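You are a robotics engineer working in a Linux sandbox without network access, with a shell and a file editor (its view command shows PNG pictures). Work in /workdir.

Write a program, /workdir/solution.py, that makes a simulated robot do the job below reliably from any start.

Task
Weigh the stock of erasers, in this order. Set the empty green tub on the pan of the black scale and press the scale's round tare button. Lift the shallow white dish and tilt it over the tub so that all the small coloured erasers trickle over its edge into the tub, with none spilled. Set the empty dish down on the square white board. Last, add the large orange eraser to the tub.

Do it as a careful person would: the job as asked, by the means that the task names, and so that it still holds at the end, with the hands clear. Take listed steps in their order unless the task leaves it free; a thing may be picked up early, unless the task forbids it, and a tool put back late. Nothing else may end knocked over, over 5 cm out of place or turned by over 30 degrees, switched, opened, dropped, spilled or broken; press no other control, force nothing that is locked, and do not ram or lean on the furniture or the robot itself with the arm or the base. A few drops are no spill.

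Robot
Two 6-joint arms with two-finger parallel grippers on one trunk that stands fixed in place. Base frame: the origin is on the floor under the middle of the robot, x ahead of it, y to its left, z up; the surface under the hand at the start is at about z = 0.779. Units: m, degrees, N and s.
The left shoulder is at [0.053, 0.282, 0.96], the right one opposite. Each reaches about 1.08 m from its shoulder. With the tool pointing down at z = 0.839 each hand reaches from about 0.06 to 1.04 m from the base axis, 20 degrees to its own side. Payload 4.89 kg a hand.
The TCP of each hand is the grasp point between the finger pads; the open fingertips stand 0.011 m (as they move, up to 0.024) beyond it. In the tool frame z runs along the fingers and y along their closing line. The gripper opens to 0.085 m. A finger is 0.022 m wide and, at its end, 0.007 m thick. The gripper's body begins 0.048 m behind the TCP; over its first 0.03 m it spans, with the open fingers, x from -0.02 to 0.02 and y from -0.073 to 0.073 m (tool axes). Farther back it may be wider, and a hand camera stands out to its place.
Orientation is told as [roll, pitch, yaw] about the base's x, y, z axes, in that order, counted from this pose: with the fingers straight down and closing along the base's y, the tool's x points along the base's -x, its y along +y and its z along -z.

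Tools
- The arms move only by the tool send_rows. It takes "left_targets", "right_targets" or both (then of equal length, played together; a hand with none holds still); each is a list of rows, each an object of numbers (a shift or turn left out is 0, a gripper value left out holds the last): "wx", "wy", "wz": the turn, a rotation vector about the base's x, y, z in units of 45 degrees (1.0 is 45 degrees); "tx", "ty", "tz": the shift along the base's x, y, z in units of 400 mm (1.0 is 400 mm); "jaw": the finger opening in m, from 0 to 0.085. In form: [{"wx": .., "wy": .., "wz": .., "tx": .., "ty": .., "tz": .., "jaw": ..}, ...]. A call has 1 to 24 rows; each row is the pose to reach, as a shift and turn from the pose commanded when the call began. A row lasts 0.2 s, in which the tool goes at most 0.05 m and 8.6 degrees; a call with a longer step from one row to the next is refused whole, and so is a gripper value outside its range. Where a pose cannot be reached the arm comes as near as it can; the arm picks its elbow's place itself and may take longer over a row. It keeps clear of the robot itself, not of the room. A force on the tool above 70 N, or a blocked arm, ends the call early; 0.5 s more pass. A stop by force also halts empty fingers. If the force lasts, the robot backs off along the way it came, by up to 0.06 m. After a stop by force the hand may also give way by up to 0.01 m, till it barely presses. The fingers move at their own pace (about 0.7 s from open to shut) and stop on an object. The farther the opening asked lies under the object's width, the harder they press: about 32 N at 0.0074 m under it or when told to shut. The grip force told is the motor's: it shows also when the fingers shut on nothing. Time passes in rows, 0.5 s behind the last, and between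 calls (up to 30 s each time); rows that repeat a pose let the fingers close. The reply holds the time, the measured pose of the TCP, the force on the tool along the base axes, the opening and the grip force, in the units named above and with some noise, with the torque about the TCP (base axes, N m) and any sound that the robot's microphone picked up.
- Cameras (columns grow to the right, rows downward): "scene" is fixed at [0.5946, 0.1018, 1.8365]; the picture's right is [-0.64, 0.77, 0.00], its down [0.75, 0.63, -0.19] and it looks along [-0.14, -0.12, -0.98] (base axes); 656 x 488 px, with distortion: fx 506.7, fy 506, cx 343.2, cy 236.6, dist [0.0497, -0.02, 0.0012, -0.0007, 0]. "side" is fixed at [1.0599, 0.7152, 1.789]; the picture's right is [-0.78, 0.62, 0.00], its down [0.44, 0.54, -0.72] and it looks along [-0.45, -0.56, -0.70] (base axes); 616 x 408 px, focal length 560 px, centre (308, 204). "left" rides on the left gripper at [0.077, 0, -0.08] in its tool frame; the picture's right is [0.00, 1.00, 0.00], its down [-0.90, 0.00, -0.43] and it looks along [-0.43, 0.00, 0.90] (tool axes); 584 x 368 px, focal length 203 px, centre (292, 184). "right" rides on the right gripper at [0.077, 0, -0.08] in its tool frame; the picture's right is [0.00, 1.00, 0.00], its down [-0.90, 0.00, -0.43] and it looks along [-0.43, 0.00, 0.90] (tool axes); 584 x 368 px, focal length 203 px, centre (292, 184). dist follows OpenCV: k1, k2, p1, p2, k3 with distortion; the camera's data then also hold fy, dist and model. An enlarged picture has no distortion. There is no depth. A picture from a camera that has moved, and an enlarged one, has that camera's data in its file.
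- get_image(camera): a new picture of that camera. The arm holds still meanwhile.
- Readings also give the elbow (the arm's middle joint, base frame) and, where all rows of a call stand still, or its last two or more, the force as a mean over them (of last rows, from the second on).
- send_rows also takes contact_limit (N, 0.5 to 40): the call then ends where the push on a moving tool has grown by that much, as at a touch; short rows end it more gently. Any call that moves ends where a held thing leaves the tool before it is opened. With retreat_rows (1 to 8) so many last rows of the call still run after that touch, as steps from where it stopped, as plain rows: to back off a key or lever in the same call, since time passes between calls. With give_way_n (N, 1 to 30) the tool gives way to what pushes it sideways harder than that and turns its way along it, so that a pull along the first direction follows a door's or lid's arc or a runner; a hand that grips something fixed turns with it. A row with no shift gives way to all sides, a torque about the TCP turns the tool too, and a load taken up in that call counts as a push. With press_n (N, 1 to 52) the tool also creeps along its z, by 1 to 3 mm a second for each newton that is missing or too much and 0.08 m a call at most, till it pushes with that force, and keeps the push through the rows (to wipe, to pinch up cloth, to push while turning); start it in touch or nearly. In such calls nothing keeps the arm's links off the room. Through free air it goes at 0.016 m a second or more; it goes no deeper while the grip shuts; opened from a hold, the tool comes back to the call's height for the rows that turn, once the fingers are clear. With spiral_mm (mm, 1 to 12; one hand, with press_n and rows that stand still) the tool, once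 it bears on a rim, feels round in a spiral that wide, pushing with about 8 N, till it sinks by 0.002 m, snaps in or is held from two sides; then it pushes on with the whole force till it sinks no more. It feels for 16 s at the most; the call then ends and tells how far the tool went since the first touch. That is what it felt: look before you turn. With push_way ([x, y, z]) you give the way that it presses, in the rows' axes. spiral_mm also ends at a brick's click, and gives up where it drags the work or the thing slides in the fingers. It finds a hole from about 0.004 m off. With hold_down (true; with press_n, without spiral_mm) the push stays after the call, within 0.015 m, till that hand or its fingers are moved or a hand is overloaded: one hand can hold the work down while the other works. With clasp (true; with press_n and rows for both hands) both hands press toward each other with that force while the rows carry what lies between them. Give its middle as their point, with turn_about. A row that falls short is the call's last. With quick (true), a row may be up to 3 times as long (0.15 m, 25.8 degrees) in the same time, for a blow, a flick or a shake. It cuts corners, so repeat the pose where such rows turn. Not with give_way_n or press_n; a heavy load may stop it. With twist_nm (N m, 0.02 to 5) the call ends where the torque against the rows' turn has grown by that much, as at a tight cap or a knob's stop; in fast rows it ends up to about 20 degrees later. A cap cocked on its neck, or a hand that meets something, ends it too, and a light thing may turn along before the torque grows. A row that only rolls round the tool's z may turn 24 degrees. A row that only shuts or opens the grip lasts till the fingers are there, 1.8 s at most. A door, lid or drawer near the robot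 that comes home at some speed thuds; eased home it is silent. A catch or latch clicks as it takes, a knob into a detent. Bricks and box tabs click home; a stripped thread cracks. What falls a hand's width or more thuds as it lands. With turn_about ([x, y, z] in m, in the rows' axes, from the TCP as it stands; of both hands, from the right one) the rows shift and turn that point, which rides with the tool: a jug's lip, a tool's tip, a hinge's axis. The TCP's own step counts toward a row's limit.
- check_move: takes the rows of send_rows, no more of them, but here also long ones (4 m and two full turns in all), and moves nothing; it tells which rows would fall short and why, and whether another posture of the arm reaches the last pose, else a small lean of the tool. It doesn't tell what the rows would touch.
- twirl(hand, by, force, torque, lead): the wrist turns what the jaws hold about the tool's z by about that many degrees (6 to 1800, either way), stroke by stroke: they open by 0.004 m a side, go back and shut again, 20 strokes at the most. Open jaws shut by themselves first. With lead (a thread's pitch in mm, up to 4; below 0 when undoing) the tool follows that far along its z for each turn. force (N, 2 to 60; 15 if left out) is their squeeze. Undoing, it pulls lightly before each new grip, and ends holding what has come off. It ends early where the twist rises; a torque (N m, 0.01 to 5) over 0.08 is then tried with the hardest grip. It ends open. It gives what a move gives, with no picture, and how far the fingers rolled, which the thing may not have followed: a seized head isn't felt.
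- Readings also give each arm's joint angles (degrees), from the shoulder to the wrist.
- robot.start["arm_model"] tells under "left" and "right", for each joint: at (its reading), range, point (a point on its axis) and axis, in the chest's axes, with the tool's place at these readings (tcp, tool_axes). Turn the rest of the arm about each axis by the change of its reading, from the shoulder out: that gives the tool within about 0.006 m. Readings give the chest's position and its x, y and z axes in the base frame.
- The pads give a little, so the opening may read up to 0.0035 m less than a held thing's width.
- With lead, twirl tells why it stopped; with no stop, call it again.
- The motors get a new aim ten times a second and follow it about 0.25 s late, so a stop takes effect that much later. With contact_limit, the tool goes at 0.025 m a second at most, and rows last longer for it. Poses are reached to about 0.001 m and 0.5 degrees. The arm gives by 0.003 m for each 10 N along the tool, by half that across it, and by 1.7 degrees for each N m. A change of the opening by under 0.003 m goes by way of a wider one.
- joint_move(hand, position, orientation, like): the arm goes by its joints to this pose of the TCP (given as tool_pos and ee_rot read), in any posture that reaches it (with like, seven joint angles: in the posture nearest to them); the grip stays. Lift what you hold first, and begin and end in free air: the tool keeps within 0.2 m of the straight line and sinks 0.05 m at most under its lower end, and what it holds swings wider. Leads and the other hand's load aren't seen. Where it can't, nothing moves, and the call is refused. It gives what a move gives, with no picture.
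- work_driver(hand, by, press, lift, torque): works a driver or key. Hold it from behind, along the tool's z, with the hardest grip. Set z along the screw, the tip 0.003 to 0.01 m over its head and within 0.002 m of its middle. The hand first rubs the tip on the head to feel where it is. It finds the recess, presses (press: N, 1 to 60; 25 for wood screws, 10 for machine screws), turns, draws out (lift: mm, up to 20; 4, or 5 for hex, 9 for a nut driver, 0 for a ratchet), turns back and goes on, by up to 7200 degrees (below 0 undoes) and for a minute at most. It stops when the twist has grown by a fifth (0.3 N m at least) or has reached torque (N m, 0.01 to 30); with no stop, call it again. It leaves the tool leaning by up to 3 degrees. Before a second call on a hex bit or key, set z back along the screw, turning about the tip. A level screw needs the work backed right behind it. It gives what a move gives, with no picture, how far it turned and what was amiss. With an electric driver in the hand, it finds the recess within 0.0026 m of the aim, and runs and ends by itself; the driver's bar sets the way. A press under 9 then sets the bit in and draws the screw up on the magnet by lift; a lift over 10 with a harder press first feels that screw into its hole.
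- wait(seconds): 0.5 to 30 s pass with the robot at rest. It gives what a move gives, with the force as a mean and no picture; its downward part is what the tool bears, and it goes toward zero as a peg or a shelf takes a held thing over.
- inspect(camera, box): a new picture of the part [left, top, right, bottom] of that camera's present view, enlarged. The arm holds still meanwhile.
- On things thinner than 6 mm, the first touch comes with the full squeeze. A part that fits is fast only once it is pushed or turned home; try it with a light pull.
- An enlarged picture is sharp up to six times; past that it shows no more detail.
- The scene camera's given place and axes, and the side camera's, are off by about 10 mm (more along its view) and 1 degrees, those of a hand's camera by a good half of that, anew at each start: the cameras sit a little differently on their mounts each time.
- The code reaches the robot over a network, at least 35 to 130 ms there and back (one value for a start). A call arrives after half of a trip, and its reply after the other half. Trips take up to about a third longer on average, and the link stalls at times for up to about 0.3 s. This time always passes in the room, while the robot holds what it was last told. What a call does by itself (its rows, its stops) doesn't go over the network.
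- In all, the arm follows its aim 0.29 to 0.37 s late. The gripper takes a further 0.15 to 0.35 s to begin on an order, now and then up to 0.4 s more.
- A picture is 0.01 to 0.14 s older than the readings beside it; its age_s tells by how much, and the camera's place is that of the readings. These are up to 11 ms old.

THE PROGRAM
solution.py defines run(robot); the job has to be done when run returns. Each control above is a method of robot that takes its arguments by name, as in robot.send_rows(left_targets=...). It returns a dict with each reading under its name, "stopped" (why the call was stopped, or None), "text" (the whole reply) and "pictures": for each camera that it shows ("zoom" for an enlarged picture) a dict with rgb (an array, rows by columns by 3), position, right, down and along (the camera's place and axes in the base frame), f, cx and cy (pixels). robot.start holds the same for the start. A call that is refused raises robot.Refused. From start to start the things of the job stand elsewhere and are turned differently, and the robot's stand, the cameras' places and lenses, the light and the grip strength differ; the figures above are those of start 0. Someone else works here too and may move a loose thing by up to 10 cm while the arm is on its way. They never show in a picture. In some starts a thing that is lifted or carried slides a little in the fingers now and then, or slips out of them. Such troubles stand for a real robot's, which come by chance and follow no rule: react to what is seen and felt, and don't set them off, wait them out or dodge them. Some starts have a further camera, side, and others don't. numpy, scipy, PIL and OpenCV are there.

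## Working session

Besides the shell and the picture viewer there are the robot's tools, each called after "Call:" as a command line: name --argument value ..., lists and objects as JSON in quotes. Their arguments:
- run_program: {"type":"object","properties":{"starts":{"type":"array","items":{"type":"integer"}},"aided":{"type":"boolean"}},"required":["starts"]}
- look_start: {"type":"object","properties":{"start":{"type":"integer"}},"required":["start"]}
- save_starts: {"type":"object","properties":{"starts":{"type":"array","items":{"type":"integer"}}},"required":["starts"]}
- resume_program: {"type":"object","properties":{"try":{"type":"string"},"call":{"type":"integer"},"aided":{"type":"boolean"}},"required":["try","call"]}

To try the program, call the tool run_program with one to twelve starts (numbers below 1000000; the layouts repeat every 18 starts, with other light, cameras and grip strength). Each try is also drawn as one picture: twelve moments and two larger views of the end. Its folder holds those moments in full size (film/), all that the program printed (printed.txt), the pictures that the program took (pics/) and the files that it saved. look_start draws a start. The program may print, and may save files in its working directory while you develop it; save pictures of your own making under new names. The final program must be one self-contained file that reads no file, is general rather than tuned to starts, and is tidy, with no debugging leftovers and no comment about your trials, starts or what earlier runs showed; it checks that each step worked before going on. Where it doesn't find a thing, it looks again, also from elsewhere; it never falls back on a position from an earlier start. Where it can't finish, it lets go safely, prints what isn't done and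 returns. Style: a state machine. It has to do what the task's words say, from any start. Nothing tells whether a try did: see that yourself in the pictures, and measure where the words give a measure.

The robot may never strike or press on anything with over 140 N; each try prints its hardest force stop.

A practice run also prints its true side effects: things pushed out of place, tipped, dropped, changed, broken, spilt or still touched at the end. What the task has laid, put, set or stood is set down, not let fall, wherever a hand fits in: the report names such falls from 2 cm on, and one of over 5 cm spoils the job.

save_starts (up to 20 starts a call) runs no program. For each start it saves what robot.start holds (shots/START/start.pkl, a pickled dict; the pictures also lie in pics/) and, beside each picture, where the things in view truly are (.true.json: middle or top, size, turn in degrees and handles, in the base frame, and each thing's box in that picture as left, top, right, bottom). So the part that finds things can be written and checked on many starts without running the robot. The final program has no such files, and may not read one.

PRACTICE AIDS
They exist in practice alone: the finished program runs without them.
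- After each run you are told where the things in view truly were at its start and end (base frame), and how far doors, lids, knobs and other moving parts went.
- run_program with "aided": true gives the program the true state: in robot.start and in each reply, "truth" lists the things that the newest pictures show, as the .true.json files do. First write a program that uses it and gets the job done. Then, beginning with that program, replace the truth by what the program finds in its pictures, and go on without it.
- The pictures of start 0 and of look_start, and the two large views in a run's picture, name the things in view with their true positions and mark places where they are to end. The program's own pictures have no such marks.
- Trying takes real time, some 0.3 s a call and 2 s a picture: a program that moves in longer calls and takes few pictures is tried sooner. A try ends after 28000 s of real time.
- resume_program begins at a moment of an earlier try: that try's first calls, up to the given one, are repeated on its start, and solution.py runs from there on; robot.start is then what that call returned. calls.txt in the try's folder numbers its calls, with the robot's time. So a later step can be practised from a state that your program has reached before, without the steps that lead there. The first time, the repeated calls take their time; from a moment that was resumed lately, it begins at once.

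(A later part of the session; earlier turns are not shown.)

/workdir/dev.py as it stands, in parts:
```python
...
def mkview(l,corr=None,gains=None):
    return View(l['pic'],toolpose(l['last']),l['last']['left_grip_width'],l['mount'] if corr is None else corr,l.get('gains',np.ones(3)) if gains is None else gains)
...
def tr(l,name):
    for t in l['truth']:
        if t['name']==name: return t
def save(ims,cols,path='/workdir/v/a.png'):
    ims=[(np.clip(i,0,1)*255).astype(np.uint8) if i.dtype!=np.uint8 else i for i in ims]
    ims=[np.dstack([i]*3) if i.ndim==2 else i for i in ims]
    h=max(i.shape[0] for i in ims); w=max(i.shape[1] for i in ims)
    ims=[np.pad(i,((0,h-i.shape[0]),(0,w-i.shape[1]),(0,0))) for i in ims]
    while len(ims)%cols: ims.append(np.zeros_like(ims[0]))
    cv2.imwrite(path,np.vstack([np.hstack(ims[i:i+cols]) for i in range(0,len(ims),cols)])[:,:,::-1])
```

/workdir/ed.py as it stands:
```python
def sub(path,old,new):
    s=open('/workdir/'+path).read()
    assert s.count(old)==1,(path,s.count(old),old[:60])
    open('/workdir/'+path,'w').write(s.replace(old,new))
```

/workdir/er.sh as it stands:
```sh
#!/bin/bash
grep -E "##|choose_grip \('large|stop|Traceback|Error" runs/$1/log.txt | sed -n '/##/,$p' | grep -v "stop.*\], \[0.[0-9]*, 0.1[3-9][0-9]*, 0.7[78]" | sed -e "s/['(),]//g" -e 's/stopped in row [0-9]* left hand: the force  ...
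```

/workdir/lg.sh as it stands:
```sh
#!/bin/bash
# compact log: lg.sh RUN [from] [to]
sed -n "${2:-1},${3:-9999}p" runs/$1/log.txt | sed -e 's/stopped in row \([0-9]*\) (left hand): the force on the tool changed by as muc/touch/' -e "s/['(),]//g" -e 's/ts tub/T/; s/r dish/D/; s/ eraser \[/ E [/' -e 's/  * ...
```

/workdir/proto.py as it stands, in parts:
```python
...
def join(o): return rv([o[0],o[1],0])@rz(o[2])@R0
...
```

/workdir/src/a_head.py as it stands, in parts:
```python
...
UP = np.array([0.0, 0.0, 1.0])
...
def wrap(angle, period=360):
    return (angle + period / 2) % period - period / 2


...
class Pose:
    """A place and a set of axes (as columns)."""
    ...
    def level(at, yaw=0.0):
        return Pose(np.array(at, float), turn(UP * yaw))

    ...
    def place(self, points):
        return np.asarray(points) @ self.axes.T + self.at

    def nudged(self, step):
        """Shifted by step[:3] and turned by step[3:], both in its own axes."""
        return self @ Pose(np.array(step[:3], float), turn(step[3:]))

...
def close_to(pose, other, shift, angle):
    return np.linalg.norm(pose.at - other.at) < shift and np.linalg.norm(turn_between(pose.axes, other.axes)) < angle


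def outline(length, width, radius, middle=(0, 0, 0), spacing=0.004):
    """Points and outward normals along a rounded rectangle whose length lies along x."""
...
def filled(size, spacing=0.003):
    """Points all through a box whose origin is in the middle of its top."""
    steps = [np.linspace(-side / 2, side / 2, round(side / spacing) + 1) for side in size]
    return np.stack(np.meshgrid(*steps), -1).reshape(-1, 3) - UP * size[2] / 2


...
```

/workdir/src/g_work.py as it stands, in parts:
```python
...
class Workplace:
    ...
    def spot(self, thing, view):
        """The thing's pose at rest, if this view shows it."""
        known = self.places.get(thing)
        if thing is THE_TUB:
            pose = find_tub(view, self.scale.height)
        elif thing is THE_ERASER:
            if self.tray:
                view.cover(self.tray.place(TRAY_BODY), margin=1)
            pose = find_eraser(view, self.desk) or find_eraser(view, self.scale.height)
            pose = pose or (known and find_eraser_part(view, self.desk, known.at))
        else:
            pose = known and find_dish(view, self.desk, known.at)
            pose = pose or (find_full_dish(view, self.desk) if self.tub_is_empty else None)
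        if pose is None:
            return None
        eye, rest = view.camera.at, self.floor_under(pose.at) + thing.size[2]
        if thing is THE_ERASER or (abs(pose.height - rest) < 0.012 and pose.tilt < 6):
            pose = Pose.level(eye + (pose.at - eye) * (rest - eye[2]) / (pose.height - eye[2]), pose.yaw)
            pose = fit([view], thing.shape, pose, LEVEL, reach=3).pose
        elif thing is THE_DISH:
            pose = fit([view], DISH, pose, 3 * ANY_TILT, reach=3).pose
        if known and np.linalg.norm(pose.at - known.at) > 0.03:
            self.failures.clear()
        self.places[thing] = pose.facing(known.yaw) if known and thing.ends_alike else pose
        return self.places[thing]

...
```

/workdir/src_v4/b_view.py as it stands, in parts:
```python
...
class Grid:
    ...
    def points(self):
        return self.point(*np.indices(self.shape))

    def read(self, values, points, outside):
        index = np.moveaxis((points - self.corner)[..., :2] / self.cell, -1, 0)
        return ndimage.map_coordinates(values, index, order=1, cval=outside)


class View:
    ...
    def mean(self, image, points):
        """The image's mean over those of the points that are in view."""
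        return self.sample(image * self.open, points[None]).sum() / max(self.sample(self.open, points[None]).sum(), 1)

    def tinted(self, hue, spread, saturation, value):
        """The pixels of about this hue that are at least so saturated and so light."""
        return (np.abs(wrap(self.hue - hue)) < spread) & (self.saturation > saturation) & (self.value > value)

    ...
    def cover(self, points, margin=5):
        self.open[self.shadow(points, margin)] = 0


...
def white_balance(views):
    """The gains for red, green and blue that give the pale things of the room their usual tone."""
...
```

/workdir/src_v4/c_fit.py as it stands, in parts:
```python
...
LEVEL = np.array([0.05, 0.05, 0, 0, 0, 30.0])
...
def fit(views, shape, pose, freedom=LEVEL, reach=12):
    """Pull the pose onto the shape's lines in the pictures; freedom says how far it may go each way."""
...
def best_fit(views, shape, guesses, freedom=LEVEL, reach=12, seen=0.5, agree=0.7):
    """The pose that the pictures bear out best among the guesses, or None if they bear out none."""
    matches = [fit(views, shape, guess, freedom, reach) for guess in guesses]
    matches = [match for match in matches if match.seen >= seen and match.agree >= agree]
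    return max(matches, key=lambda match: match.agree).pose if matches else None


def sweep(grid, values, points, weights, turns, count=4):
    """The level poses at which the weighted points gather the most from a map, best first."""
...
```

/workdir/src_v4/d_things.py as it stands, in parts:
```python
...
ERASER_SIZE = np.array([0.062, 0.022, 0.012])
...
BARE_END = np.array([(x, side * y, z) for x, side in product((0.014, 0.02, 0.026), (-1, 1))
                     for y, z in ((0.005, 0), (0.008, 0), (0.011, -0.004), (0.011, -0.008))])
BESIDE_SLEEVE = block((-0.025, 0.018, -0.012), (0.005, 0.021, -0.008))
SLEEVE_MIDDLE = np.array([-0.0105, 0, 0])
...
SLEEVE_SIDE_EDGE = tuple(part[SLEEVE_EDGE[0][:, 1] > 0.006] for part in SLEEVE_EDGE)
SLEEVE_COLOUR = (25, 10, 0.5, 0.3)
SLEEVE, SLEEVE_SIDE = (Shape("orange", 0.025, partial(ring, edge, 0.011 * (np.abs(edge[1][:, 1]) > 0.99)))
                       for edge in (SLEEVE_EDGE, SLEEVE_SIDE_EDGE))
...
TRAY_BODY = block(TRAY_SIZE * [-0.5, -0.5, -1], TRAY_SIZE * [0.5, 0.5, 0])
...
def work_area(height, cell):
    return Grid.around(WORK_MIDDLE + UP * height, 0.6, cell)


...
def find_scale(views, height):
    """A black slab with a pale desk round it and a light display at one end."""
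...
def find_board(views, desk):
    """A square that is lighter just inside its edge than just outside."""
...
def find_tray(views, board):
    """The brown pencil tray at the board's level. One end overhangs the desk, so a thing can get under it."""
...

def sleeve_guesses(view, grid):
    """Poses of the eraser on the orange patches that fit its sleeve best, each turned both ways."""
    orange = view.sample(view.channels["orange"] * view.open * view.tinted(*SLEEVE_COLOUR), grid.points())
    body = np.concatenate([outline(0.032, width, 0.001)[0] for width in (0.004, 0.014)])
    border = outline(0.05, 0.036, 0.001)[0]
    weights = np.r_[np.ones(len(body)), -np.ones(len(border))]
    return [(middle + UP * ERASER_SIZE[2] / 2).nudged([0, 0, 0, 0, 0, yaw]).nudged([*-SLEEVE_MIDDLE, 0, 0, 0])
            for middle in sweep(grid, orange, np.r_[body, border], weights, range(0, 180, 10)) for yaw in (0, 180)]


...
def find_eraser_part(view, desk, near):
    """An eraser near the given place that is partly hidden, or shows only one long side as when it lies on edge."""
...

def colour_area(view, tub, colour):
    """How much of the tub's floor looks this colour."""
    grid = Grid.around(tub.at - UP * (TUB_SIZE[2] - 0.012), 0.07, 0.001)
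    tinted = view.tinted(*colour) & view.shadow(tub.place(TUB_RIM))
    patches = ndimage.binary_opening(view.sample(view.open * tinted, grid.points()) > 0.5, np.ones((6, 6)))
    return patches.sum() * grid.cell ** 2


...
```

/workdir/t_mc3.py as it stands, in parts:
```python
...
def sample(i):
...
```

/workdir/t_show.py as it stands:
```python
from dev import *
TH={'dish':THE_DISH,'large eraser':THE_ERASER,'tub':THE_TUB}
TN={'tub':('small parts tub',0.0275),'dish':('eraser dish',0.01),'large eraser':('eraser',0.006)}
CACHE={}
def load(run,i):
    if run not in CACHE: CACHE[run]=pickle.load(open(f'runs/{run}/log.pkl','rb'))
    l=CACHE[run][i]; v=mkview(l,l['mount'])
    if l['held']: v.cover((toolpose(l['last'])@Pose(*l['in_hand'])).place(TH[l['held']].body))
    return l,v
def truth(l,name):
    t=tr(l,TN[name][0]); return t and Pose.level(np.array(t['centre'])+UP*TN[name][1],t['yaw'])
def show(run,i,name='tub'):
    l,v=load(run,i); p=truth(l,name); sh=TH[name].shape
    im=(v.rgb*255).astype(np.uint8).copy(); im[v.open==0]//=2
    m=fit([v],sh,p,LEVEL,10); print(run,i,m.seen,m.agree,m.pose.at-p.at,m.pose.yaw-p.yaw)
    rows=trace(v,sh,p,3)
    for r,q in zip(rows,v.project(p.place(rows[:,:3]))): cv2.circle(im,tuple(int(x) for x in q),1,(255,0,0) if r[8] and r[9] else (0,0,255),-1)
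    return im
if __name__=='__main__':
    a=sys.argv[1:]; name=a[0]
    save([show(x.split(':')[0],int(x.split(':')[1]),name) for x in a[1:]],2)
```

```bash
cd /workdir && for r in 234 402 408; do echo "### $r"; ./er.sh 026_start$r | sed 's/touch \[\] /t/' | head -75 | cut -c1-90; done
```

```text
### 234
 71.3 ## lies [0.797 0.152] -51.0 tray [0.839 -0.054]
 73.7 grip 144 3 [-4.0 -3.0 -51.0]
 88.9 ## got 0 [0.797 0.152 0.786] -51.0 tray [0.839 -0.054]
 96.7 stop t[0.828 0.1474 0.7865] [0.0 0.2 -0.7]
 120.8 ## lies [0.781 0.175] -105.0 tray [0.839 -0.054]
 123.6 grip 144 29 [-1.0 -5.0 -15.0]
 138.5 ## got 0 [0.782 0.176 0.786] -105.0 tray [0.839 -0.054]
 146.3 stop t[0.8405 0.1379 0.7799] [-0.3 -0.3 -0.5]
 170.8 ## lies [0.839 0.085] -178.0 tray [0.839 -0.054]
 174.7 grip 144 110 [-20.0 5.0 -90.0]
 215.0 stop stopped in row 3 left hand: the held thing left the tool; the comman [] [0.840
 216.6 ## fail it slipped out of the fingers [0.839 0.085] -178.0
 269.4 ## fail the large eraser is nowhere to be seen [0.811 0.067] -169.0
 322.9 ## fail the large eraser is nowhere to be seen [0.811 0.067] -169.0
### 402
 123.7 ## fail the large eraser is nowhere to be seen [0.898 0.275] -97.0
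 176.8 ## fail the large eraser is nowhere to be seen [0.898 0.275] -97.0
 189.1 ## lies [0.898 0.275] -97.0 tray [0.889 -0.053]
 234.7 grip 144 129 [19.0 -8.0 80.0]
 256.2 grip 144 24 [2.0 -20.0 -8.0]
 272.1 ## got 2 [0.898 0.277 0.786] -97.0 tray [0.889 -0.053]
 279.8 stop t[0.9171 0.1539 0.7849] [0.0 0.2 0.9]
 309.4 ## lies [0.842 0.163] -147.0 tray [0.889 -0.053]
 318.4 grip 144 12 [3.0 -4.0 34.0]
 324.8 grip 144 3 [3.0 -4.0 33.0]
 339.3 ## got 0 [0.842 0.164 0.786] -147.0 tray [0.889 -0.053]
 345.8 stop t[0.8635 0.1565 0.7879] [-0.4 -0.3 0.1]
 373.4 ## lies [0.841 0.09] 164.0 tray [0.889 -0.053]
 377.2 grip 144 112 [-21.0 1.0 -107.0]
 410.6 stop t[0.8444 0.1088 0.7927] [0.5 0.1 0.5]
 442.6 ## fail the fingers did not get hold of the large eraser [0.841 0.09] 164.0
 448.6 ## lies [0.841 0.09] 164.0 tray [0.89 -0.058]
 452.0 grip 144 90 [-6.0 -19.0 -17.0]
 512.8 stop t[0.8003 0.1526 0.8042] [-0.9 -0.2 0.4]
 517.7 grip 72 13 [-11.0 -2.0 -16.0]
 522.7 grip 72 13 [-11.0 0.0 -27.0]
 536.5 ## got 1 [0.836 0.142 0.786] 153.0 tray [0.893 -0.059]
 544.4 stop t[0.847 0.1435 0.7894] [0.3 0.2 1.0]
 569.9 ## lies [0.848 0.096] -180.0 tray [0.893 -0.059]
 573.3 grip 144 19 [-20.0 0.0 -91.0]
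 625.0 ## got 0 [0.849 0.109 0.788] 180.0 tray [0.893 -0.059]
 632.1 stop t[0.8656 0.1551 0.7819] [-0.7 -0.7 0.6]
 660.8 ## lies [0.878 0.101] -168.0 tray [0.893 -0.059]
 664.7 grip 144 108 [-20.0 -4.0 -78.0]
 719.8 stop t[0.8736 0.153 0.7817] [-0.7 0.4 1.4]
 725.9 grip 72 18 [-20.0 -4.0 -78.0]
 769.8 ## got 0 [0.878 0.136 0.786] -168.0 tray [0.893 -0.059]
 777.3 stop t[0.8523 0.1619 0.7828] [0.3 -0.4 1.8]
 807.9 ## lies [0.882 0.124] -110.0 tray [0.893 -0.059]
 816.9 grip 144 9 [-19.0 7.0 -109.0]
 822.9 grip 144 0 [-19.0 7.0 -110.0]
 867.8 ## got 0 [0.882 0.131 0.789] -110.0 tray [0.893 -0.059]
 874.4 stop t[0.8902 0.1716 0.788] [0.5 -0.5 0.4]
 904.9 ## lies [0.913 0.127] -115.0 tray [0.893 -0.059]
 913.9 grip 144 3 [5.0 -2.0 66.0]
 961.0 ## got 0 [0.913 0.127 0.786] -114.0 tray [0.893 -0.059]
 972.2 stop t[0.8474 0.1533 0.7867] [-0.1 -0.5 1.1]
 996.6 ## lies [0.849 0.096] 88.0 tray [0.893 -0.058]
1000.4 grip 144 90 [-20.0 1.0 -92.0]
1074.6 stop t[0.8495 0.1854 0.787] [0.5 0.1 1.3]
1080.7 grip 72 9 [-20.0 1.0 -92.0]
1085.9 grip 72 9 [-20.0 1.0 -92.0]
1100.3 ## got 0 [0.847 0.165 0.787] 88.0 tray [0.893 -0.058]
1108.4 stop t[0.8552 0.1673 0.7873] [-0.4 -0.1 1.0]
1132.9 ## lies [0.877 0.121] 63.0 tray [0.893 -0.058]
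1137.0 grip 144 11 [-22.0 0.0 -119.0]
1189.4 ## got 0 [0.878 0.131 0.788] 63.0 tray [0.893 -0.058]
1197.5 stop t[0.8709 0.1806 0.79] [0.1 -0.3 0.4]
1267.9 ## lies [0.875 0.081] 91.0 tray [0.893 -0.058]
1324.3 grip 144 9 [-19.0 -6.0 -73.0]
1383.2 grip 144 45 [19.0 -5.0 76.0]
1431.1 grip 144 18 [-16.0 -12.0 -52.0]
1495.8 grip 144 45 [18.0 -9.0 63.0]
1559.6 grip 144 18 [-11.0 -17.0 -32.0]
1626.4 ## fail the large eraser does not stay where it was seen [0.875 0.081] 91.0
1689.2 ## fail the large eraser is nowhere to be seen [0.875 0.081] 91.0
1742.3 ## lies [0.875 0.081] 91.0 tray [0.893 -0.058]
1798.9 grip 144 51 [16.0 -12.0 38.0]
1880.2 stop stopped in row 5 left hand: the held thing left the tool; the comman [] [0.949
1881.6 ## fail it slipped out of the fingers [0.875 0.081] 91.0
### 408
 73.1 ## lies [0.905 0.223] -102.0 tray None
 75.4 grip 144 33 [4.0 -6.0 -12.0]
 90.6 ## got 0 [0.905 0.223 0.786] -103.0 tray None
 99.2 stop t[0.9082 0.2025 0.7853] [0.7 0.2 0.7]
 123.3 ## lies [0.911 0.135] -179.0 tray [0.939 -0.004]
 127.0 grip 144 108 [-20.0 -0.0 -90.0]
 196.2 stop t[0.9093 0.1996 0.7833] [0.3 -0.1 -0.5]
 202.5 grip 72 36 [10.0 0.0 -90.0]
 218.7 ## got 0 [0.909 0.18 0.786] 180.0 tray [0.939 -0.004]
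 225.4 stop t[0.9189 0.2218 0.7827] [0.3 -0.7 0.1]
 255.6 ## lies [0.905 0.146] 146.0 tray [0.939 -0.004]
 307.2 ## fail the large eraser is nowhere to be seen [0.905 0.146] 146.0
 360.8 ## fail the large eraser is nowhere to be seen [0.905 0.146] 146.0
 373.7 ## lies [0.905 0.146] 146.0 tray [0.939 -0.004]
 390.1 grip 144 48 [19.0 -7.0 84.0]
 450.5 ## fail the large eraser is nowhere to be seen [0.905 0.146] 146.0
```

```bash
cd /workdir && cat t_er.py t_crop.py dev.py; ./lg.sh 026_start408 | sed -n '/255.6/,/307.2/p' | sed 's/T \[[^;]*;//; s/D \[[^;]*;//' | head -24 | cut -c1-80;  ./lg.sh 026_start402 | sed -n '/== tare/,/123.7/p' | sed 's/T \[[^;]*;//; s/D \[[^;]*;//' | grep -v check | head -24 | cut -c1-80; grep "spot ('large" runs/026_start402/log.txt | head -4
```

```text
from t_show import *
from multiprocessing import Pool
def job(r):
    L=pickle.load(open(r+'/log.pkl','rb')); raw=[mkview(l,np.zeros(6),np.ones(3)) for l in L[:7]]; g=white_balance(raw)
    if len(L)<8: return []
    m=L[7]['mount']; out=[]; last=None
    for i,l in enumerate(L[:48]):
        t=tr(l,'eraser')
        if t and t['centre'][2]<0.768: last=truth(l,'large eraser')
        if l['held'] or last is None or (i>6 and l['tag'] not in('add_eraser','check_tub')): continue
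        v=mkview(l,m,g); p=truth(l,'large eraser') or last
        seen=(v.sample(v.open,p.place(ERASER_BODY)[None])>0.9).mean(); t0=time.time()
        q=find_eraser(v,0.76) or find_eraser(v,0.778); kind=1
        if q is None: q=find_eraser_side(v,0.76,last.at); kind=2
        e=[np.nan]*3 if q is None else [*(q.at-p.at)[:2]*1000,wrap(q.yaw-p.yaw)]
        out.append((r[5:],i,l['tag'],seen*(p.height<0.775),np.linalg.norm(p.at-v.camera.at),kind if q else 0,time.time()-t0,*e))
    return out
R=sorted(glob.glob('runs/009*')+glob.glob('runs/01*'))
if len(sys.argv)>1: R=[r for r in R if any(a in r for a in sys.argv[1:])]
O=sum(Pool(2).map(job,R),[]); A=np.array([o[3:] for o in O]); print(len(A),'time',A[:,3].mean())
for tag in('survey','add_eraser','check_tub'):
    k=np.array([o[2]==tag for o in O])&(A[:,0]>0.99); print(tag,k.sum(),'none/whole/side',np.bincount(A[k,2].astype(int),minlength=3))
for kind in(1,2): print(kind,np.round(np.nanpercentile(np.abs(A[A[:,2]==kind,4:]),[50,95],axis=0),1).tolist())
print('bad',[(o[0][9:],o[1],o[5],np.round(o[7:]).tolist()) for o in O if np.hypot(*o[7:9])>6 or abs(o[9])>12][:25])
print('miss',[(o[0][9:],o[1]) for o in O if o[5]==0 and o[3]>0.99 and o[2]=='add_eraser'])
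print('202',[(o[1],o[5],np.round(o[7:]).tolist()) for o in O if '202' in o[0] and o[1]>29 and o[5]])
from t_show import *
name=sys.argv[1]; ims=[]
for a in sys.argv[2:]:
    r,i=a.split(':'); l,v=load(r,int(i)); p=truth(l,name)
    if p is None: print(a,'no truth'); continue
    sh=TH[name].shape; m=fit([v],sh,p,ANY_HEIGHT,4); print(a,'seen %.2f agree %.2f'%(m.seen,m.agree),np.round((m.pose.at-p.at)*1000,1))
    c=v.project(p.at).astype(int); R=int(0.075*203/np.linalg.norm(p.at-v.camera.at)*(1 if name=='dish' else 0.7))+4
    im=np.pad((v.rgb*255).astype(np.uint8),((200,200),(200,200),(0,0)))[c[1]+200-R:c[1]+200+R,c[0]+200-R:c[0]+200+R]
    k=280/(2*R); im=cv2.resize(im,(280,280),interpolation=cv2.INTER_CUBIC); im2=im.copy()
    rows=trace(v,sh,m.pose,2)
    for q,x in zip(rows,v.project(m.pose.place(rows[:,:3]))): cv2.circle(im2,tuple(int(z) for z in (x-c+R+0.5)*k),1,(0,255,0) if q[8] and q[9] else (0,0,255),-1)
    ims.append(np.vstack([im,im2]))
save(ims,5)
import glob,pickle,numpy as np,cv2,sys,types,time
np.set_printoptions(precision=4,suppress=True,linewidth=200)
src=''.join(open(f).read() for f in sorted(glob.glob('/workdir/src/*.py')))
S=types.ModuleType('S'); sys.modules['S']=S; exec(compile(src,'/workdir/built.py','exec'),S.__dict__); open('/workdir/built.py','w').write(src)
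from S import *
def toolpose(last): return Pose(np.array(last['left_tool_pos']),Rotation.from_euler('xyz',last['left_ee_rot'],degrees=True).as_matrix()@FINGERS_DOWN)
def mkview(l,corr=None,gains=None):
    return View(l['pic'],toolpose(l['last']),l['last']['left_grip_width'],l['mount'] if corr is None else corr,l.get('gains',np.ones(3)) if gains is None else gains)
def survey_views(r):
    L=pickle.load(open(r+'/log.pkl','rb')); raw=[mkview(l,np.zeros(6),np.ones(3)) for l in L[:7]]
    g=white_balance(raw); m=L[7]['mount'] if len(L)>7 else mount_correction(raw,np.array([0.6,0.1,0.78]))[0]
    return L,[mkview(l,m,g) for l in L[:7]],m,g
def tr(l,name):
    for t in l['truth']:
        if t['name']==name: return t
def save(ims,cols,path='/workdir/v/a.png'):
    ims=[(np.clip(i,0,1)*255).astype(np.uint8) if i.dtype!=np.uint8 else i for i in ims]
    ims=[np.dstack([i]*3) if i.ndim==2 else i for i in ims]
    h=max(i.shape[0] for i in ims); w=max(i.shape[1] for i in ims)
    ims=[np.pad(i,((0,h-i.shape[0]),(0,w-i.shape[1]),(0,0))) for i in ims]
    while len(ims)%cols: ims.append(np.zeros_like(ims[0]))
    cv2.imwrite(path,np.vstack([np.hstack(ims[i:i+cols]) for i in range(0,len(ims),cols)])[:,:,::-1])
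 255.6 pic 26   E [0.905 0.146 0.766] y146.0 t0;
 255.6 spot large E [1.0022 0.3336 0.7719] y173 t0
 255.6 ## lies [0.905 0.146 0.766] 146.0 tray [0.939 -0.004 0.802] -89.0
 260.9 pic 27   E [0.905 0.146 0.766] y146.0 t0;
 260.9 spot large eraser None
 266.0 pic 28   E [0.905 0.146 0.766] y146.0 t0;
 266.0 spot large eraser None
 272.9 pic 29   E [0.905 0.146 0.766] y146.0 t0;
 272.9 spot large eraser None
 280.5 pic 30   E [0.905 0.146 0.766] y146.0 t0;
 280.5 spot large eraser None
 284.0 pic 31   E [0.905 0.146 0.766] y146.0 t0;
 284.0 spot large eraser None
 291.6 pic 32   E [0.905 0.146 0.766] y146.0 t0;
 291.6 spot large eraser None
 296.9 pic 33   E [0.905 0.146 0.766] y146.0 t0;
 296.9 spot large eraser None
 302.2 pic 34   E [0.905 0.146 0.766] y146.0 t0;
 302.2 spot large eraser None
 307.2 pic 35   E [0.905 0.146 0.766] y146.0 t0;
  26.1    spot ('large eraser', None)
  26.1    spot ('large eraser', None)
  26.1    spot ('large eraser', None)
  26.1    spot ('large eraser', '[0.8981, 0.2755, 0.7709] y-97 t0')
```

```bash
cd /workdir && cat t_p.py | head -20; python t_p.py 026_start408:26 026_start408:30 026_start408:31 026_start408:32
```

```text
from dev import *
ims=[]; C={}
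for a in sys.argv[1:]:
    r,i=a.split(':'); L=C.setdefault(r,pickle.load(open('runs/'+r+'/log.pkl','rb'))) if r not in C else C[r]
    im=L[int(i)]['pic']['rgb'].copy(); cv2.putText(im,a,(5,15),0,0.5,(255,0,0),1); ims.append(im)
save(ims,2 if len(ims)<=4 else 3)
```

View /workdir/v/a.png

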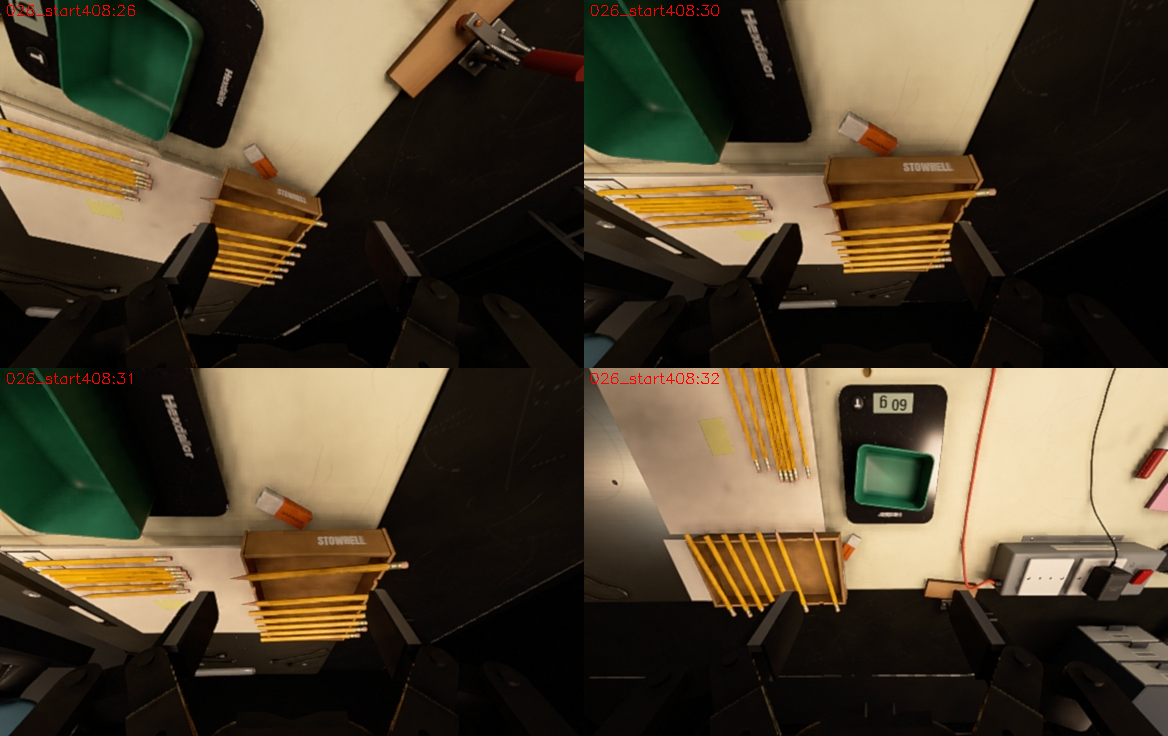

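```bash
cd /workdir && sed -n '/== tare/,/## lies/p' runs/026_start402/log.txt | grep -E " pic |spot \('large" | sed -E 's/ts tub[^;]*;//; s/r dish[^;]*;//; s/ +/ /g' | paste - - | cut -c1-130 | head -5;  sed -n '/== tare/,/## lies/p' runs/026_start402/log.txt | tail -3 | cut -c1-150; python t_p.py 026_start402:12 026_start402:13 026_start402:15 026_start402:17
```

```text
(no output)
```

View /workdir/v/a.png

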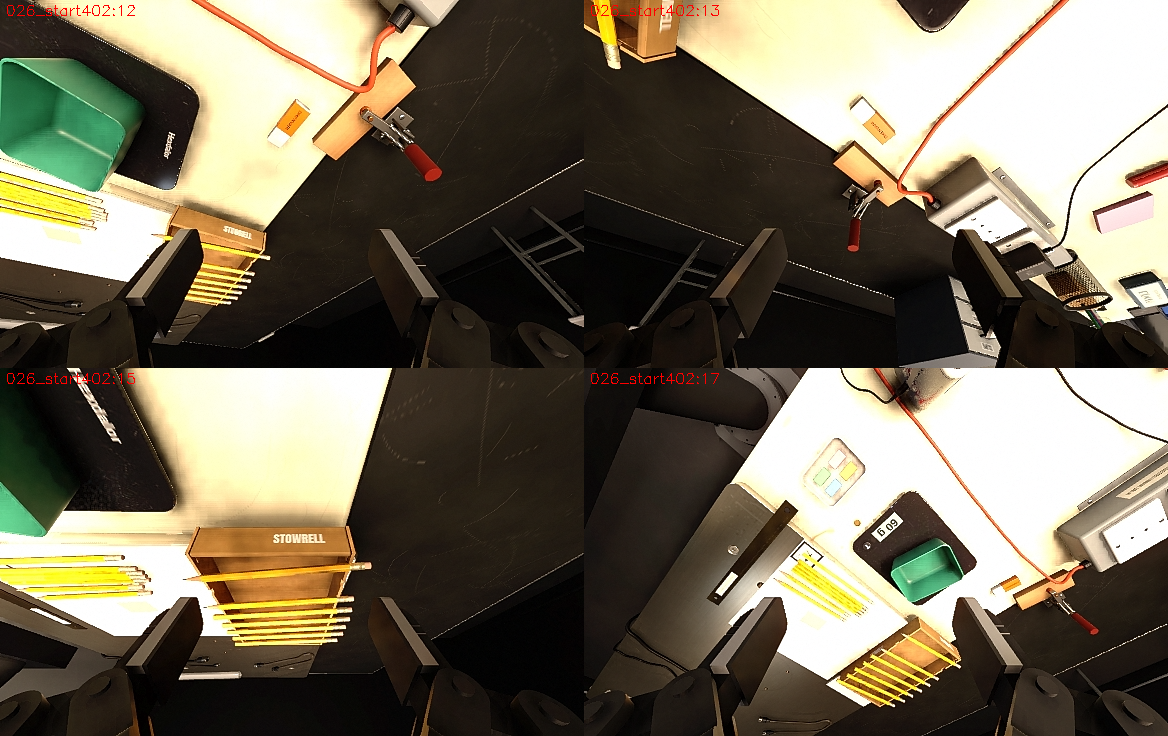

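```bash
cd /workdir && cat t_show.py | head -20; cat > t_set.py <<'E'
# dataset of empty-handed views with the eraser's true pose (or None where it is in the tub)
from dev import *
from multiprocessing import Pool
def job(r):
    try: L=pickle.load(open(r+'/log.pkl','rb'))
    except Exception: return []
    if len(L)<8 or 'tag' not in L[0]: return []
    raw=[mkview(l,np.zeros(6),np.ones(3)) for l in L[:7]]; g=white_balance(raw); m=L[7]['mount']
    V=[mkview(l,m,g) for l in L[:7]]
    T=next((t for l in L for t in l['truth'] if t['name']=='pencil tray'),None)
    sc=find_scale(V,0.77); bo=sc and find_board(V,sc.height-0.018); tray=bo and find_tray(V,bo)
    if not tray: return []
    out=[]; last=next((tr(l,'eraser') for l in L if tr(l,'eraser')),None); k=0
    for i,l in enumerate(L[:110]):
        t=tr(l,'eraser'); prev=last; last=t or last
        if l['held'] or last is None or abs(last['centre'][2]-0.768)>0.005: continue
        if not (i<7 and i in(2,3,6) or l['tag']=='add_eraser' or l['tag']=='check_tub' and i%3==0): continue
        out.append(dict(id=f'{r[5:8]}_{r[14:]}:{i}',pic=l['pic'],last=l['last'],mount=m,gains=g,tag=l['tag'],tray=(tray.at,tray.axes),er=last,fresh=t is not None,prev=prev,
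                        block=tr(l,'wooden stop block')))
    return out
R=sorted(glob.glob('runs/009*')+glob.glob('runs/01*')+glob.glob('runs/02*'))
D=sum(Pool(2).map(job,R),[]); pickle.dump(D,open('v/er.pkl','wb')); print(len(D))
E
export OMP_NUM_THREADS=1 OPENBLAS_NUM_THREADS=1; time python t_set.py
cat > t_hue.py <<'E'
from dev import *
D=pickle.load(open('v/er.pkl','rb')); A=[];B=[]
for d in D:
    v=mkview(d); e=d['er']
    if e.get('tilt',0)>20: continue
    v.cover(Pose(*d['tray']).place(TRAY_BODY),1)
    p=Pose.level([*e['centre'][:2],0.772],e['yaw']); best=None
    for f in (0,180):
        P=p.nudged([0,0,0,0,0,f]).place(filled(np.array([0.028,0.016,0.001]))+SLEEVE_MIDDLE)
        if v.sample(v.open,P[None]).mean()<0.9: best=None; break
        c=np.median(v.sample(v.rgb,P[None])[0],0)
        if best is None or c[2]<best[2]: best=c
    if best is not None: A.append((d['id'],*cv2.cvtColor(best[None,None],cv2.COLOR_RGB2HSV)[0,0],*best))
    if d['block']:
        P=Pose.level(np.add(d['block']['centre'],[0,0,0.008]),d['block']['yaw']).place(filled(np.array([0.1,0.03,0.001])))
        if v.sample(v.open,P[None]).mean()>0.9:
            c=np.median(v.sample(v.rgb,P[None])[0],0); B.append((d['id'],*cv2.cvtColor(c[None,None],cv2.COLOR_RGB2HSV)[0,0],*c))
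for name,X in(('sleeve',A),('block',B)):
    M=np.array([x[1:] for x in X]); print(name,len(M)); print(np.round(np.percentile(np.c_[M,M[:,5]/M[:,4]],[0,1,5,50,95,99,100],axis=0),2))
print([(a[0],np.round(a[1:4],2).tolist()) for a in A if a[1]>32 or a[2]<0.6][:40:2])
E
python t_hue.py
```

```text
from dev import *
TH={'dish':THE_DISH,'large eraser':THE_ERASER,'tub':THE_TUB}
TN={'tub':('small parts tub',0.0275),'dish':('eraser dish',0.01),'large eraser':('eraser',0.006)}
CACHE={}
def load(run,i):
    if run not in CACHE: CACHE[run]=pickle.load(open(f'runs/{run}/log.pkl','rb'))
    l=CACHE[run][i]; v=mkview(l,l['mount'])
    if l['held']: v.cover((toolpose(l['last'])@Pose(*l['in_hand'])).place(TH[l['held']].body))
    return l,v
def truth(l,name):
    t=tr(l,TN[name][0]); return t and Pose.level(np.array(t['centre'])+UP*TN[name][1],t['yaw'])
def show(run,i,name='tub'):
    l,v=load(run,i); p=truth(l,name); sh=TH[name].shape
    im=(v.rgb*255).astype(np.uint8).copy(); im[v.open==0]//=2
    m=fit([v],sh,p,LEVEL,10); print(run,i,m.seen,m.agree,m.pose.at-p.at,m.pose.yaw-p.yaw)
    rows=trace(v,sh,p,3)
    for r,q in zip(rows,v.project(p.place(rows[:,:3]))): cv2.circle(im,tuple(int(x) for x in q),1,(255,0,0) if r[8] and r[9] else (0,0,255),-1)
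    return im
if __name__=='__main__':
    a=sys.argv[1:]; name=a[0]
749
sleeve 450
[[17.86  0.45  0.38  0.38  0.12  0.01  0.04]
 [20.12  0.6   0.43  0.43  0.15  0.01  0.06]
 [23.24  0.7   0.61  0.61  0.26  0.02  0.09]
 [27.14  0.91  0.91  0.91  0.47  0.08  0.18]
 [38.46  0.97  1.    1.    0.7   0.29  0.46]
 [41.75  0.98  1.    1.    0.8   0.39  0.54]
 [46.43  0.99  1.    1.    0.87  0.55  0.66]]
block 142
[[28.41  0.44  0.5   0.5   0.35  0.19  0.51]
 [28.67  0.46  0.54  0.54  0.36  0.2   0.54]
 [28.87  0.5   0.62  0.62  0.43  0.25  0.58]
 [29.86  0.56  0.79  0.79  0.57  0.35  0.61]
 [39.6   0.6   1.    1.    0.82  0.5   0.63]
 [43.19  0.63  1.    1.    0.87  0.54  0.63]
 [46.06  0.66  1.    1.    0.89  0.56  0.64]]
[('009_25:2', [32.5099983215332, 0.8500000238418579, 0.9599999785423279]), ('013_25:2', [34.66999816894531, 0.8299999833106995, 0.9700000286102295]), ('013_25:6', [34.380001068115234, 0.800000011920929, 0.9800000190734863]), ('013_25:33', [32.400001525878906, 0.8899999856948853, 0.9900000095367432]), ('014_316:2', [32.810001373291016, 0.8100000023841858, 0.9700000286102295]), ('019_402:3', [36.720001220703125, 0.8299999833106995, 0.9900000095367432]), ('021_402:2', [33.90999984741211, 0.7900000214576721, 0.9700000286102295]), ('021_402:6', [38.099998474121094, 0.6399999856948853, 0.9900000095367432]), ('021_402:12', [35.41999816894531, 0.8999999761581421, 0.9900000095367432]), ('021_402:16', [40.90999984741211, 0.6700000166893005, 0.9900000095367432]), ('021_402:18', [33.95000076293945, 0.9200000166893005, 0.9900000095367432]), ('021_402:26', [34.70000076293945, 0.9100000262260437, 1.0]), ('021_402:50', [36.77000045776367, 0.9100000262260437, 0.9900000095367432]), ('022_402:3', [36.810001373291016, 0.8299999833106995, 0.9800000190734863]), ('022_402:28', [38.709999084472656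, 0.8600000143051147, 0.9900000095367432]), ('022_408:29', [23.950000762939453, 0.5600000023841858, 0.8399999737739563]), ('022_612:27', [32.04999923706055, 0.9200000166893005, 0.9800000190734863]), ('026_402:3', [36.7400016784668, 0.8299999833106995, 0.9800000190734863]), ('026_402:11', [38.880001068115234, 0.8500000238418579, 1.0]), ('026_402:13', [40.52000045776367, 0.6000000238418579, 1.0])]
real	2m57.545s
user	4m56.232s
sys	0m8.762s
```

```bash
cd /workdir && python - <<'E'
s=open('src/d_things.py').read()
s=s.replace('''SLEEVE_COLOUR = (25, 10, 0.5, 0.3)
''','''SLEEVE_COLOURS = ((25, 10, 0.62, 0.3), (36, 8, 0.55, 0.94))     # the second where the picture is overexposed
SLEEVE_TOP = np.array(list(product(np.linspace(-0.025, 0.004, 12), np.linspace(-0.007, 0.007, 7), [0])))
ROUND_SLEEVE = outline(0.07, 0.07, 0.02, SLEEVE_MIDDLE)[0]
''')
a=s.index('def sleeve_guesses('); b=s.index('def colour_area(')
s=s[:a]+'''def sleeve_coloured(view):
    return np.any([view.tinted(*colour) for colour in SLEEVE_COLOURS], 0)


def sleeve_guesses(view, floor):
    """Poses of the eraser on the orange patches that fit its sleeve best, each turned both ways."""
    grid = work_area(floor + ERASER_SIZE[2] / 2, 0.002)
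    orange = view.sample(view.channels["orange"] * view.open * sleeve_coloured(view), grid.points())
    body = np.concatenate([outline(0.032, width, 0.001)[0] for width in (0.004, 0.014)])
    border = outline(0.05, 0.036, 0.001)[0]
    weights = np.r_[np.ones(len(body)), -np.ones(len(border))]
    return [(middle + UP * ERASER_SIZE[2] / 2).nudged([0, 0, 0, 0, 0, yaw]).nudged([*-SLEEVE_MIDDLE, 0, 0, 0])
            for middle in sweep(grid, orange, np.r_[body, border], weights, range(0, 180, 10)) for yaw in (0, 180)]


def is_sleeve(view, pose):
    """Whether a patch of the sleeve's colour lies here by itself, and is not part of some larger, wooden thing."""
    return (view.mean(sleeve_coloured(view), pose.place(SLEEVE_TOP)) > 0.5
            and view.mean(view.tinted(30, 18, 0.42, 0.2), pose.place(ROUND_SLEEVE)) < 0.12)


def whiteness(view, points, hidden):
    """How white and shaded the points look, or the value for hidden ones."""
    visible, pale, white, light = (view.sample(image, points[None])[0] for image in
                                   (view.open, view.pale(), view.channels["white"], view.channels["light"]))
    if visible.mean() < 0.35:
        return hidden
    return white[pale > 0.5].mean() + 0.4 * light[pale > 0.5].std() if (pale > 0.5).sum() > visible.sum() / 2 else -1


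def toward_white_end(view, sleeve, bare, known):
    """The sleeve's pose with x toward the end that is as it was known, or looks whiter than the desk."""
    ends = [sleeve, sleeve.nudged([*2 * SLEEVE_MIDDLE, 0, 0, 180])]
    desk = max(whiteness(view, sleeve.place(BESIDE_SLEEVE * [1, side, 1]), -1) for side in (1, -1))
    scores = [whiteness(view, end.place(bare * [1, side, 1]), desk + 0.05) for end, side in zip(ends, (1, -1))]
    scores = [score + 0.06 * bool(known and close_to(end, known, 0.008, 10)) for score, end in zip(scores, ends)]
    return ends[np.argmax(scores)] if desk > -1 and np.ptp(scores) > 0.035 else None


def find_eraser(view, floor, known):
    """An orange sleeve with a white end sticking out of it.

    Once the eraser is known, a part of the sleeve will do, or one long side as when it lies on edge.
    """
    kinds = [(SLEEVE, 0.0, 0.8, BARE_END)]
    if known:
        kinds += [(SLEEVE, 0.0, 0.4, BARE_END), (SLEEVE_SIDE, -0.005, 0.9, BARE_END[BARE_END[:, 1] > 0])]
    for (shape, inset, seen, bare), guess in product(kinds, sleeve_guesses(view, floor)):
        sleeve = best_fit([view], shape, [guess.nudged([0, inset, 0, 0, 0, 0])], LEVEL, reach=8, seen=seen, agree=0.85)
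        eraser = sleeve and is_sleeve(view, sleeve) and toward_white_end(view, sleeve, bare, known)
        if eraser:
            return eraser
    return None


'''+s[b:]
open('src/d_things.py','w').write(s)
from ed import sub
sub('src/g_work.py','''            pose = find_eraser(view, self.desk) or find_eraser(view, self.scale.height)
            pose = pose or (known and find_eraser_part(view, self.desk, known.at))
''','''            pose = find_eraser(view, self.desk, known) or find_eraser(view, self.scale.height, None)
''')
E
cat > t_er.py <<'E'
from dev import *
from multiprocessing import Pool
D=pickle.load(open('v/er.pkl','rb'))
def P(e): return Pose.level([*e['centre'][:2],0.772],e['yaw'])
def view(d):
    v=mkview(d); v.cover(Pose(*d['tray']).place(TRAY_BODY),1); return v
def job(i):
    d=D[i]; v=view(d); p=P(d['er']); t0=time.time()
    known=None if d['tag']=='survey' else p+[0.05,0.05,0]
    seen=(v.sample(v.open,p.place(filled(np.array([0.038,0.022,0.001]))+SLEEVE_MIDDLE)[None])>0.9).mean()
    q=find_eraser(v,0.76,known); k=1
    if q is None: q=find_eraser(v,0.778,None); k=2
    if q is not None:
        eye=v.camera.at; q=Pose.level(eye+(q.at-eye)*(0.772-eye[2])/(q.height-eye[2]),q.yaw); q=fit([v],SLEEVE,q,LEVEL,reach=3).pose
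    e=[np.nan]*3 if q is None else [*(q.at-p.at)[:2]*1000,wrap(q.yaw-p.yaw)]
    return (i,seen,d['er'].get('tilt',0),k if q else 0,time.time()-t0,*e)
if __name__=='__main__':
    A=np.array(Pool(2).map(job,range(len(D)),8)); np.save('v/er.npy',A); tag=np.array([d['tag'] for d in D]); print(len(A),'time %.2f'%A[:,4].mean())
    err=np.hypot(A[:,5],A[:,6]); ok=(err<7)&(np.abs(A[:,7])<12)
    for t in('survey','add_eraser','check_tub'):
        print(t,[(lo,int(k.sum()),int((k&ok).sum())) for lo,hi in((0.95,2),(0.6,0.95),(0.3,0.6),(0,0.3)) for k in[(tag==t)&(A[:,1]>=lo)&(A[:,1]<hi)]])
    print('err',np.round(np.percentile(np.c_[err,np.abs(A[:,7])][ok],[50,95,99],axis=0),1).tolist(),'on scale level',int((A[:,3]==2).sum()))
    print('bad',' '.join('%s(%.1f %d,%d,%d)'%(D[int(a[0])]['id'],a[1],*a[5:]) for a,o in zip(A,ok) if a[3] and not o)[:1500])
    print('miss',' '.join('%s(%.1f)'%(D[int(a[0])]['id'],a[1]) for a in A if not a[3] and a[1]>0.6 and tag[int(a[0])]=='add_eraser')[:1200])
E
export OMP_NUM_THREADS=1 OPENBLAS_NUM_THREADS=1; time python t_er.py
```

```text
749 time 1.44
survey [(0.95, 170, 121), (0.6, 0, 0), (0.3, 5, 0), (0, 8, 0)]
add_eraser [(0.95, 230, 155), (0.6, 40, 7), (0.3, 37, 19), (0, 191, 0)]
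check_tub [(0.95, 34, 30), (0.6, 5, 3), (0.3, 3, 2), (0, 26, 0)]
err [[1.0, 0.6], [2.4, 2.9], [4.6, 6.8]] on scale level 1
bad 014_202:35(0.0 -181,92,-108) 014_202:38(0.0 -155,115,61) 014_202:44(0.0 -181,92,-107) 014_202:47(0.0 -155,114,61) 014_202:53(0.0 -181,92,-108) 014_202:56(0.0 -154,115,60) 014_202:74(0.0 -155,114,60) 014_202:83(0.0 -154,115,60) 014_202:89(0.0 -181,92,-108) 014_202:92(0.0 -155,114,61) 014_323:63(1.0 -162,-48,-129) 016_317:2(1.0 2,7,14) 019_410:30(0.0 -240,85,99) 019_410:36(0.0 -243,87,97) 019_410:39(0.0 -240,85,99) 019_410:48(0.0 -240,81,99) 019_410:54(0.0 -243,87,97) 019_410:57(0.0 -241,81,99) 019_410:63(0.0 -244,87,92) 019_410:66(0.0 -240,81,99) 019_410:71(0.0 -250,96,98) 019_410:72(0.0 -243,88,95) 019_410:80(0.0 -250,96,98) 019_410:81(0.0 -242,87,96) 019_410:84(0.0 -241,80,99) 019_410:89(0.0 -250,96,98) 019_410:90(0.0 -243,87,97) 021_402:21(1.0 11,17,-178) 021_402:24(1.0 11,17,-179) 021_402:25(1.0 11,17,-179) 021_402:26(1.0 11,17,-179) 021_402:37(0.4 -10,0,88) 022_410:33(0.5 4,-5,-5) 023_500:6(0.4 -150,77,-102) 026_402:18(0.6 8,13,102) 026_402:49(1.0 16,10,179) 026_402:50(1.0 16,11,179) 026_402:79(1.0 19,3,-179) 026_402:84(1.0 5,20,-178) 026_402:85(1.0 5,20,-179) 026_402:87(1.0 5,20,-178) 026_402:93(1.0 8,20,-179) 026_402:95(1.0 8,20,-179) 026_402:96(1.0 8,19,179)
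miss 009_16:28(1.0) 013_222:28(1.0) 013_222:29(1.0) 013_24:28(1.0) 013_24:29(1.0) 013_240:31(1.0) 013_240:32(1.0) 014_204:28(1.0) 014_204:29(1.0) 015_330:44(1.0) 015_330:45(1.0) 019_408:34(1.0) 021_234:16(1.0) 021_234:26(1.0) 021_234:27(1.0) 021_402:11(1.0) 021_402:12(1.0) 021_402:13(1.0) 021_402:16(1.0) 021_402:17(1.0) 021_402:18(1.0) 021_402:22(1.0) 021_402:23(1.0) 021_402:30(1.0) 021_402:50(1.0) 022_402:28(1.0) 022_402:29(1.0) 022_402:30(1.0) 022_408:29(1.0) 022_500:39(1.0) 024_410:29(1.0) 025_410:10(0.6) 025_410:15(0.6) 025_410:22(0.6) 025_410:27(0.7) 025_410:34(0.6) 025_410:39(0.6) 025_410:46(0.7) 025_410:51(0.6) 025_410:99(0.6) 025_410:100(0.7) 025_410:109(0.6) 026_234:23(0.9) 026_402:11(1.0) 026_402:13(1.0) 026_402:16(1.0) 026_402:17(1.0) 026_402:19(1.0) 026_402:20(1.0) 026_402:21(1.0) 026_402:22(1.0) 026_402:25(1.0) 026_402:26(1.0) 026_402:27(0.6) 026_402:28(1.0) 026_402:29(1.0) 026_402:30(1.0) 026_402:31(1.0) 026_402:32(1.0) 026_402:33(1.0) 026_402:36(1.0) 026_402:37(1.0) 026_402:38(0.7) 026_402:39(1.0) 026_402:40(1.0) 026_402:42(1.0) 026_402:45(1.0) 026_402:47(1.0) 026_402:70(1.0) 026_402:76(1.0) 026_402:77(1.0) 026_402:78(1.0) 026_402:86(1.0) 026_402:92(1.0) 026_402:94(1.0) 0
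real	9m6.399s
user	16m3.253s
sys	1m17.246s
```

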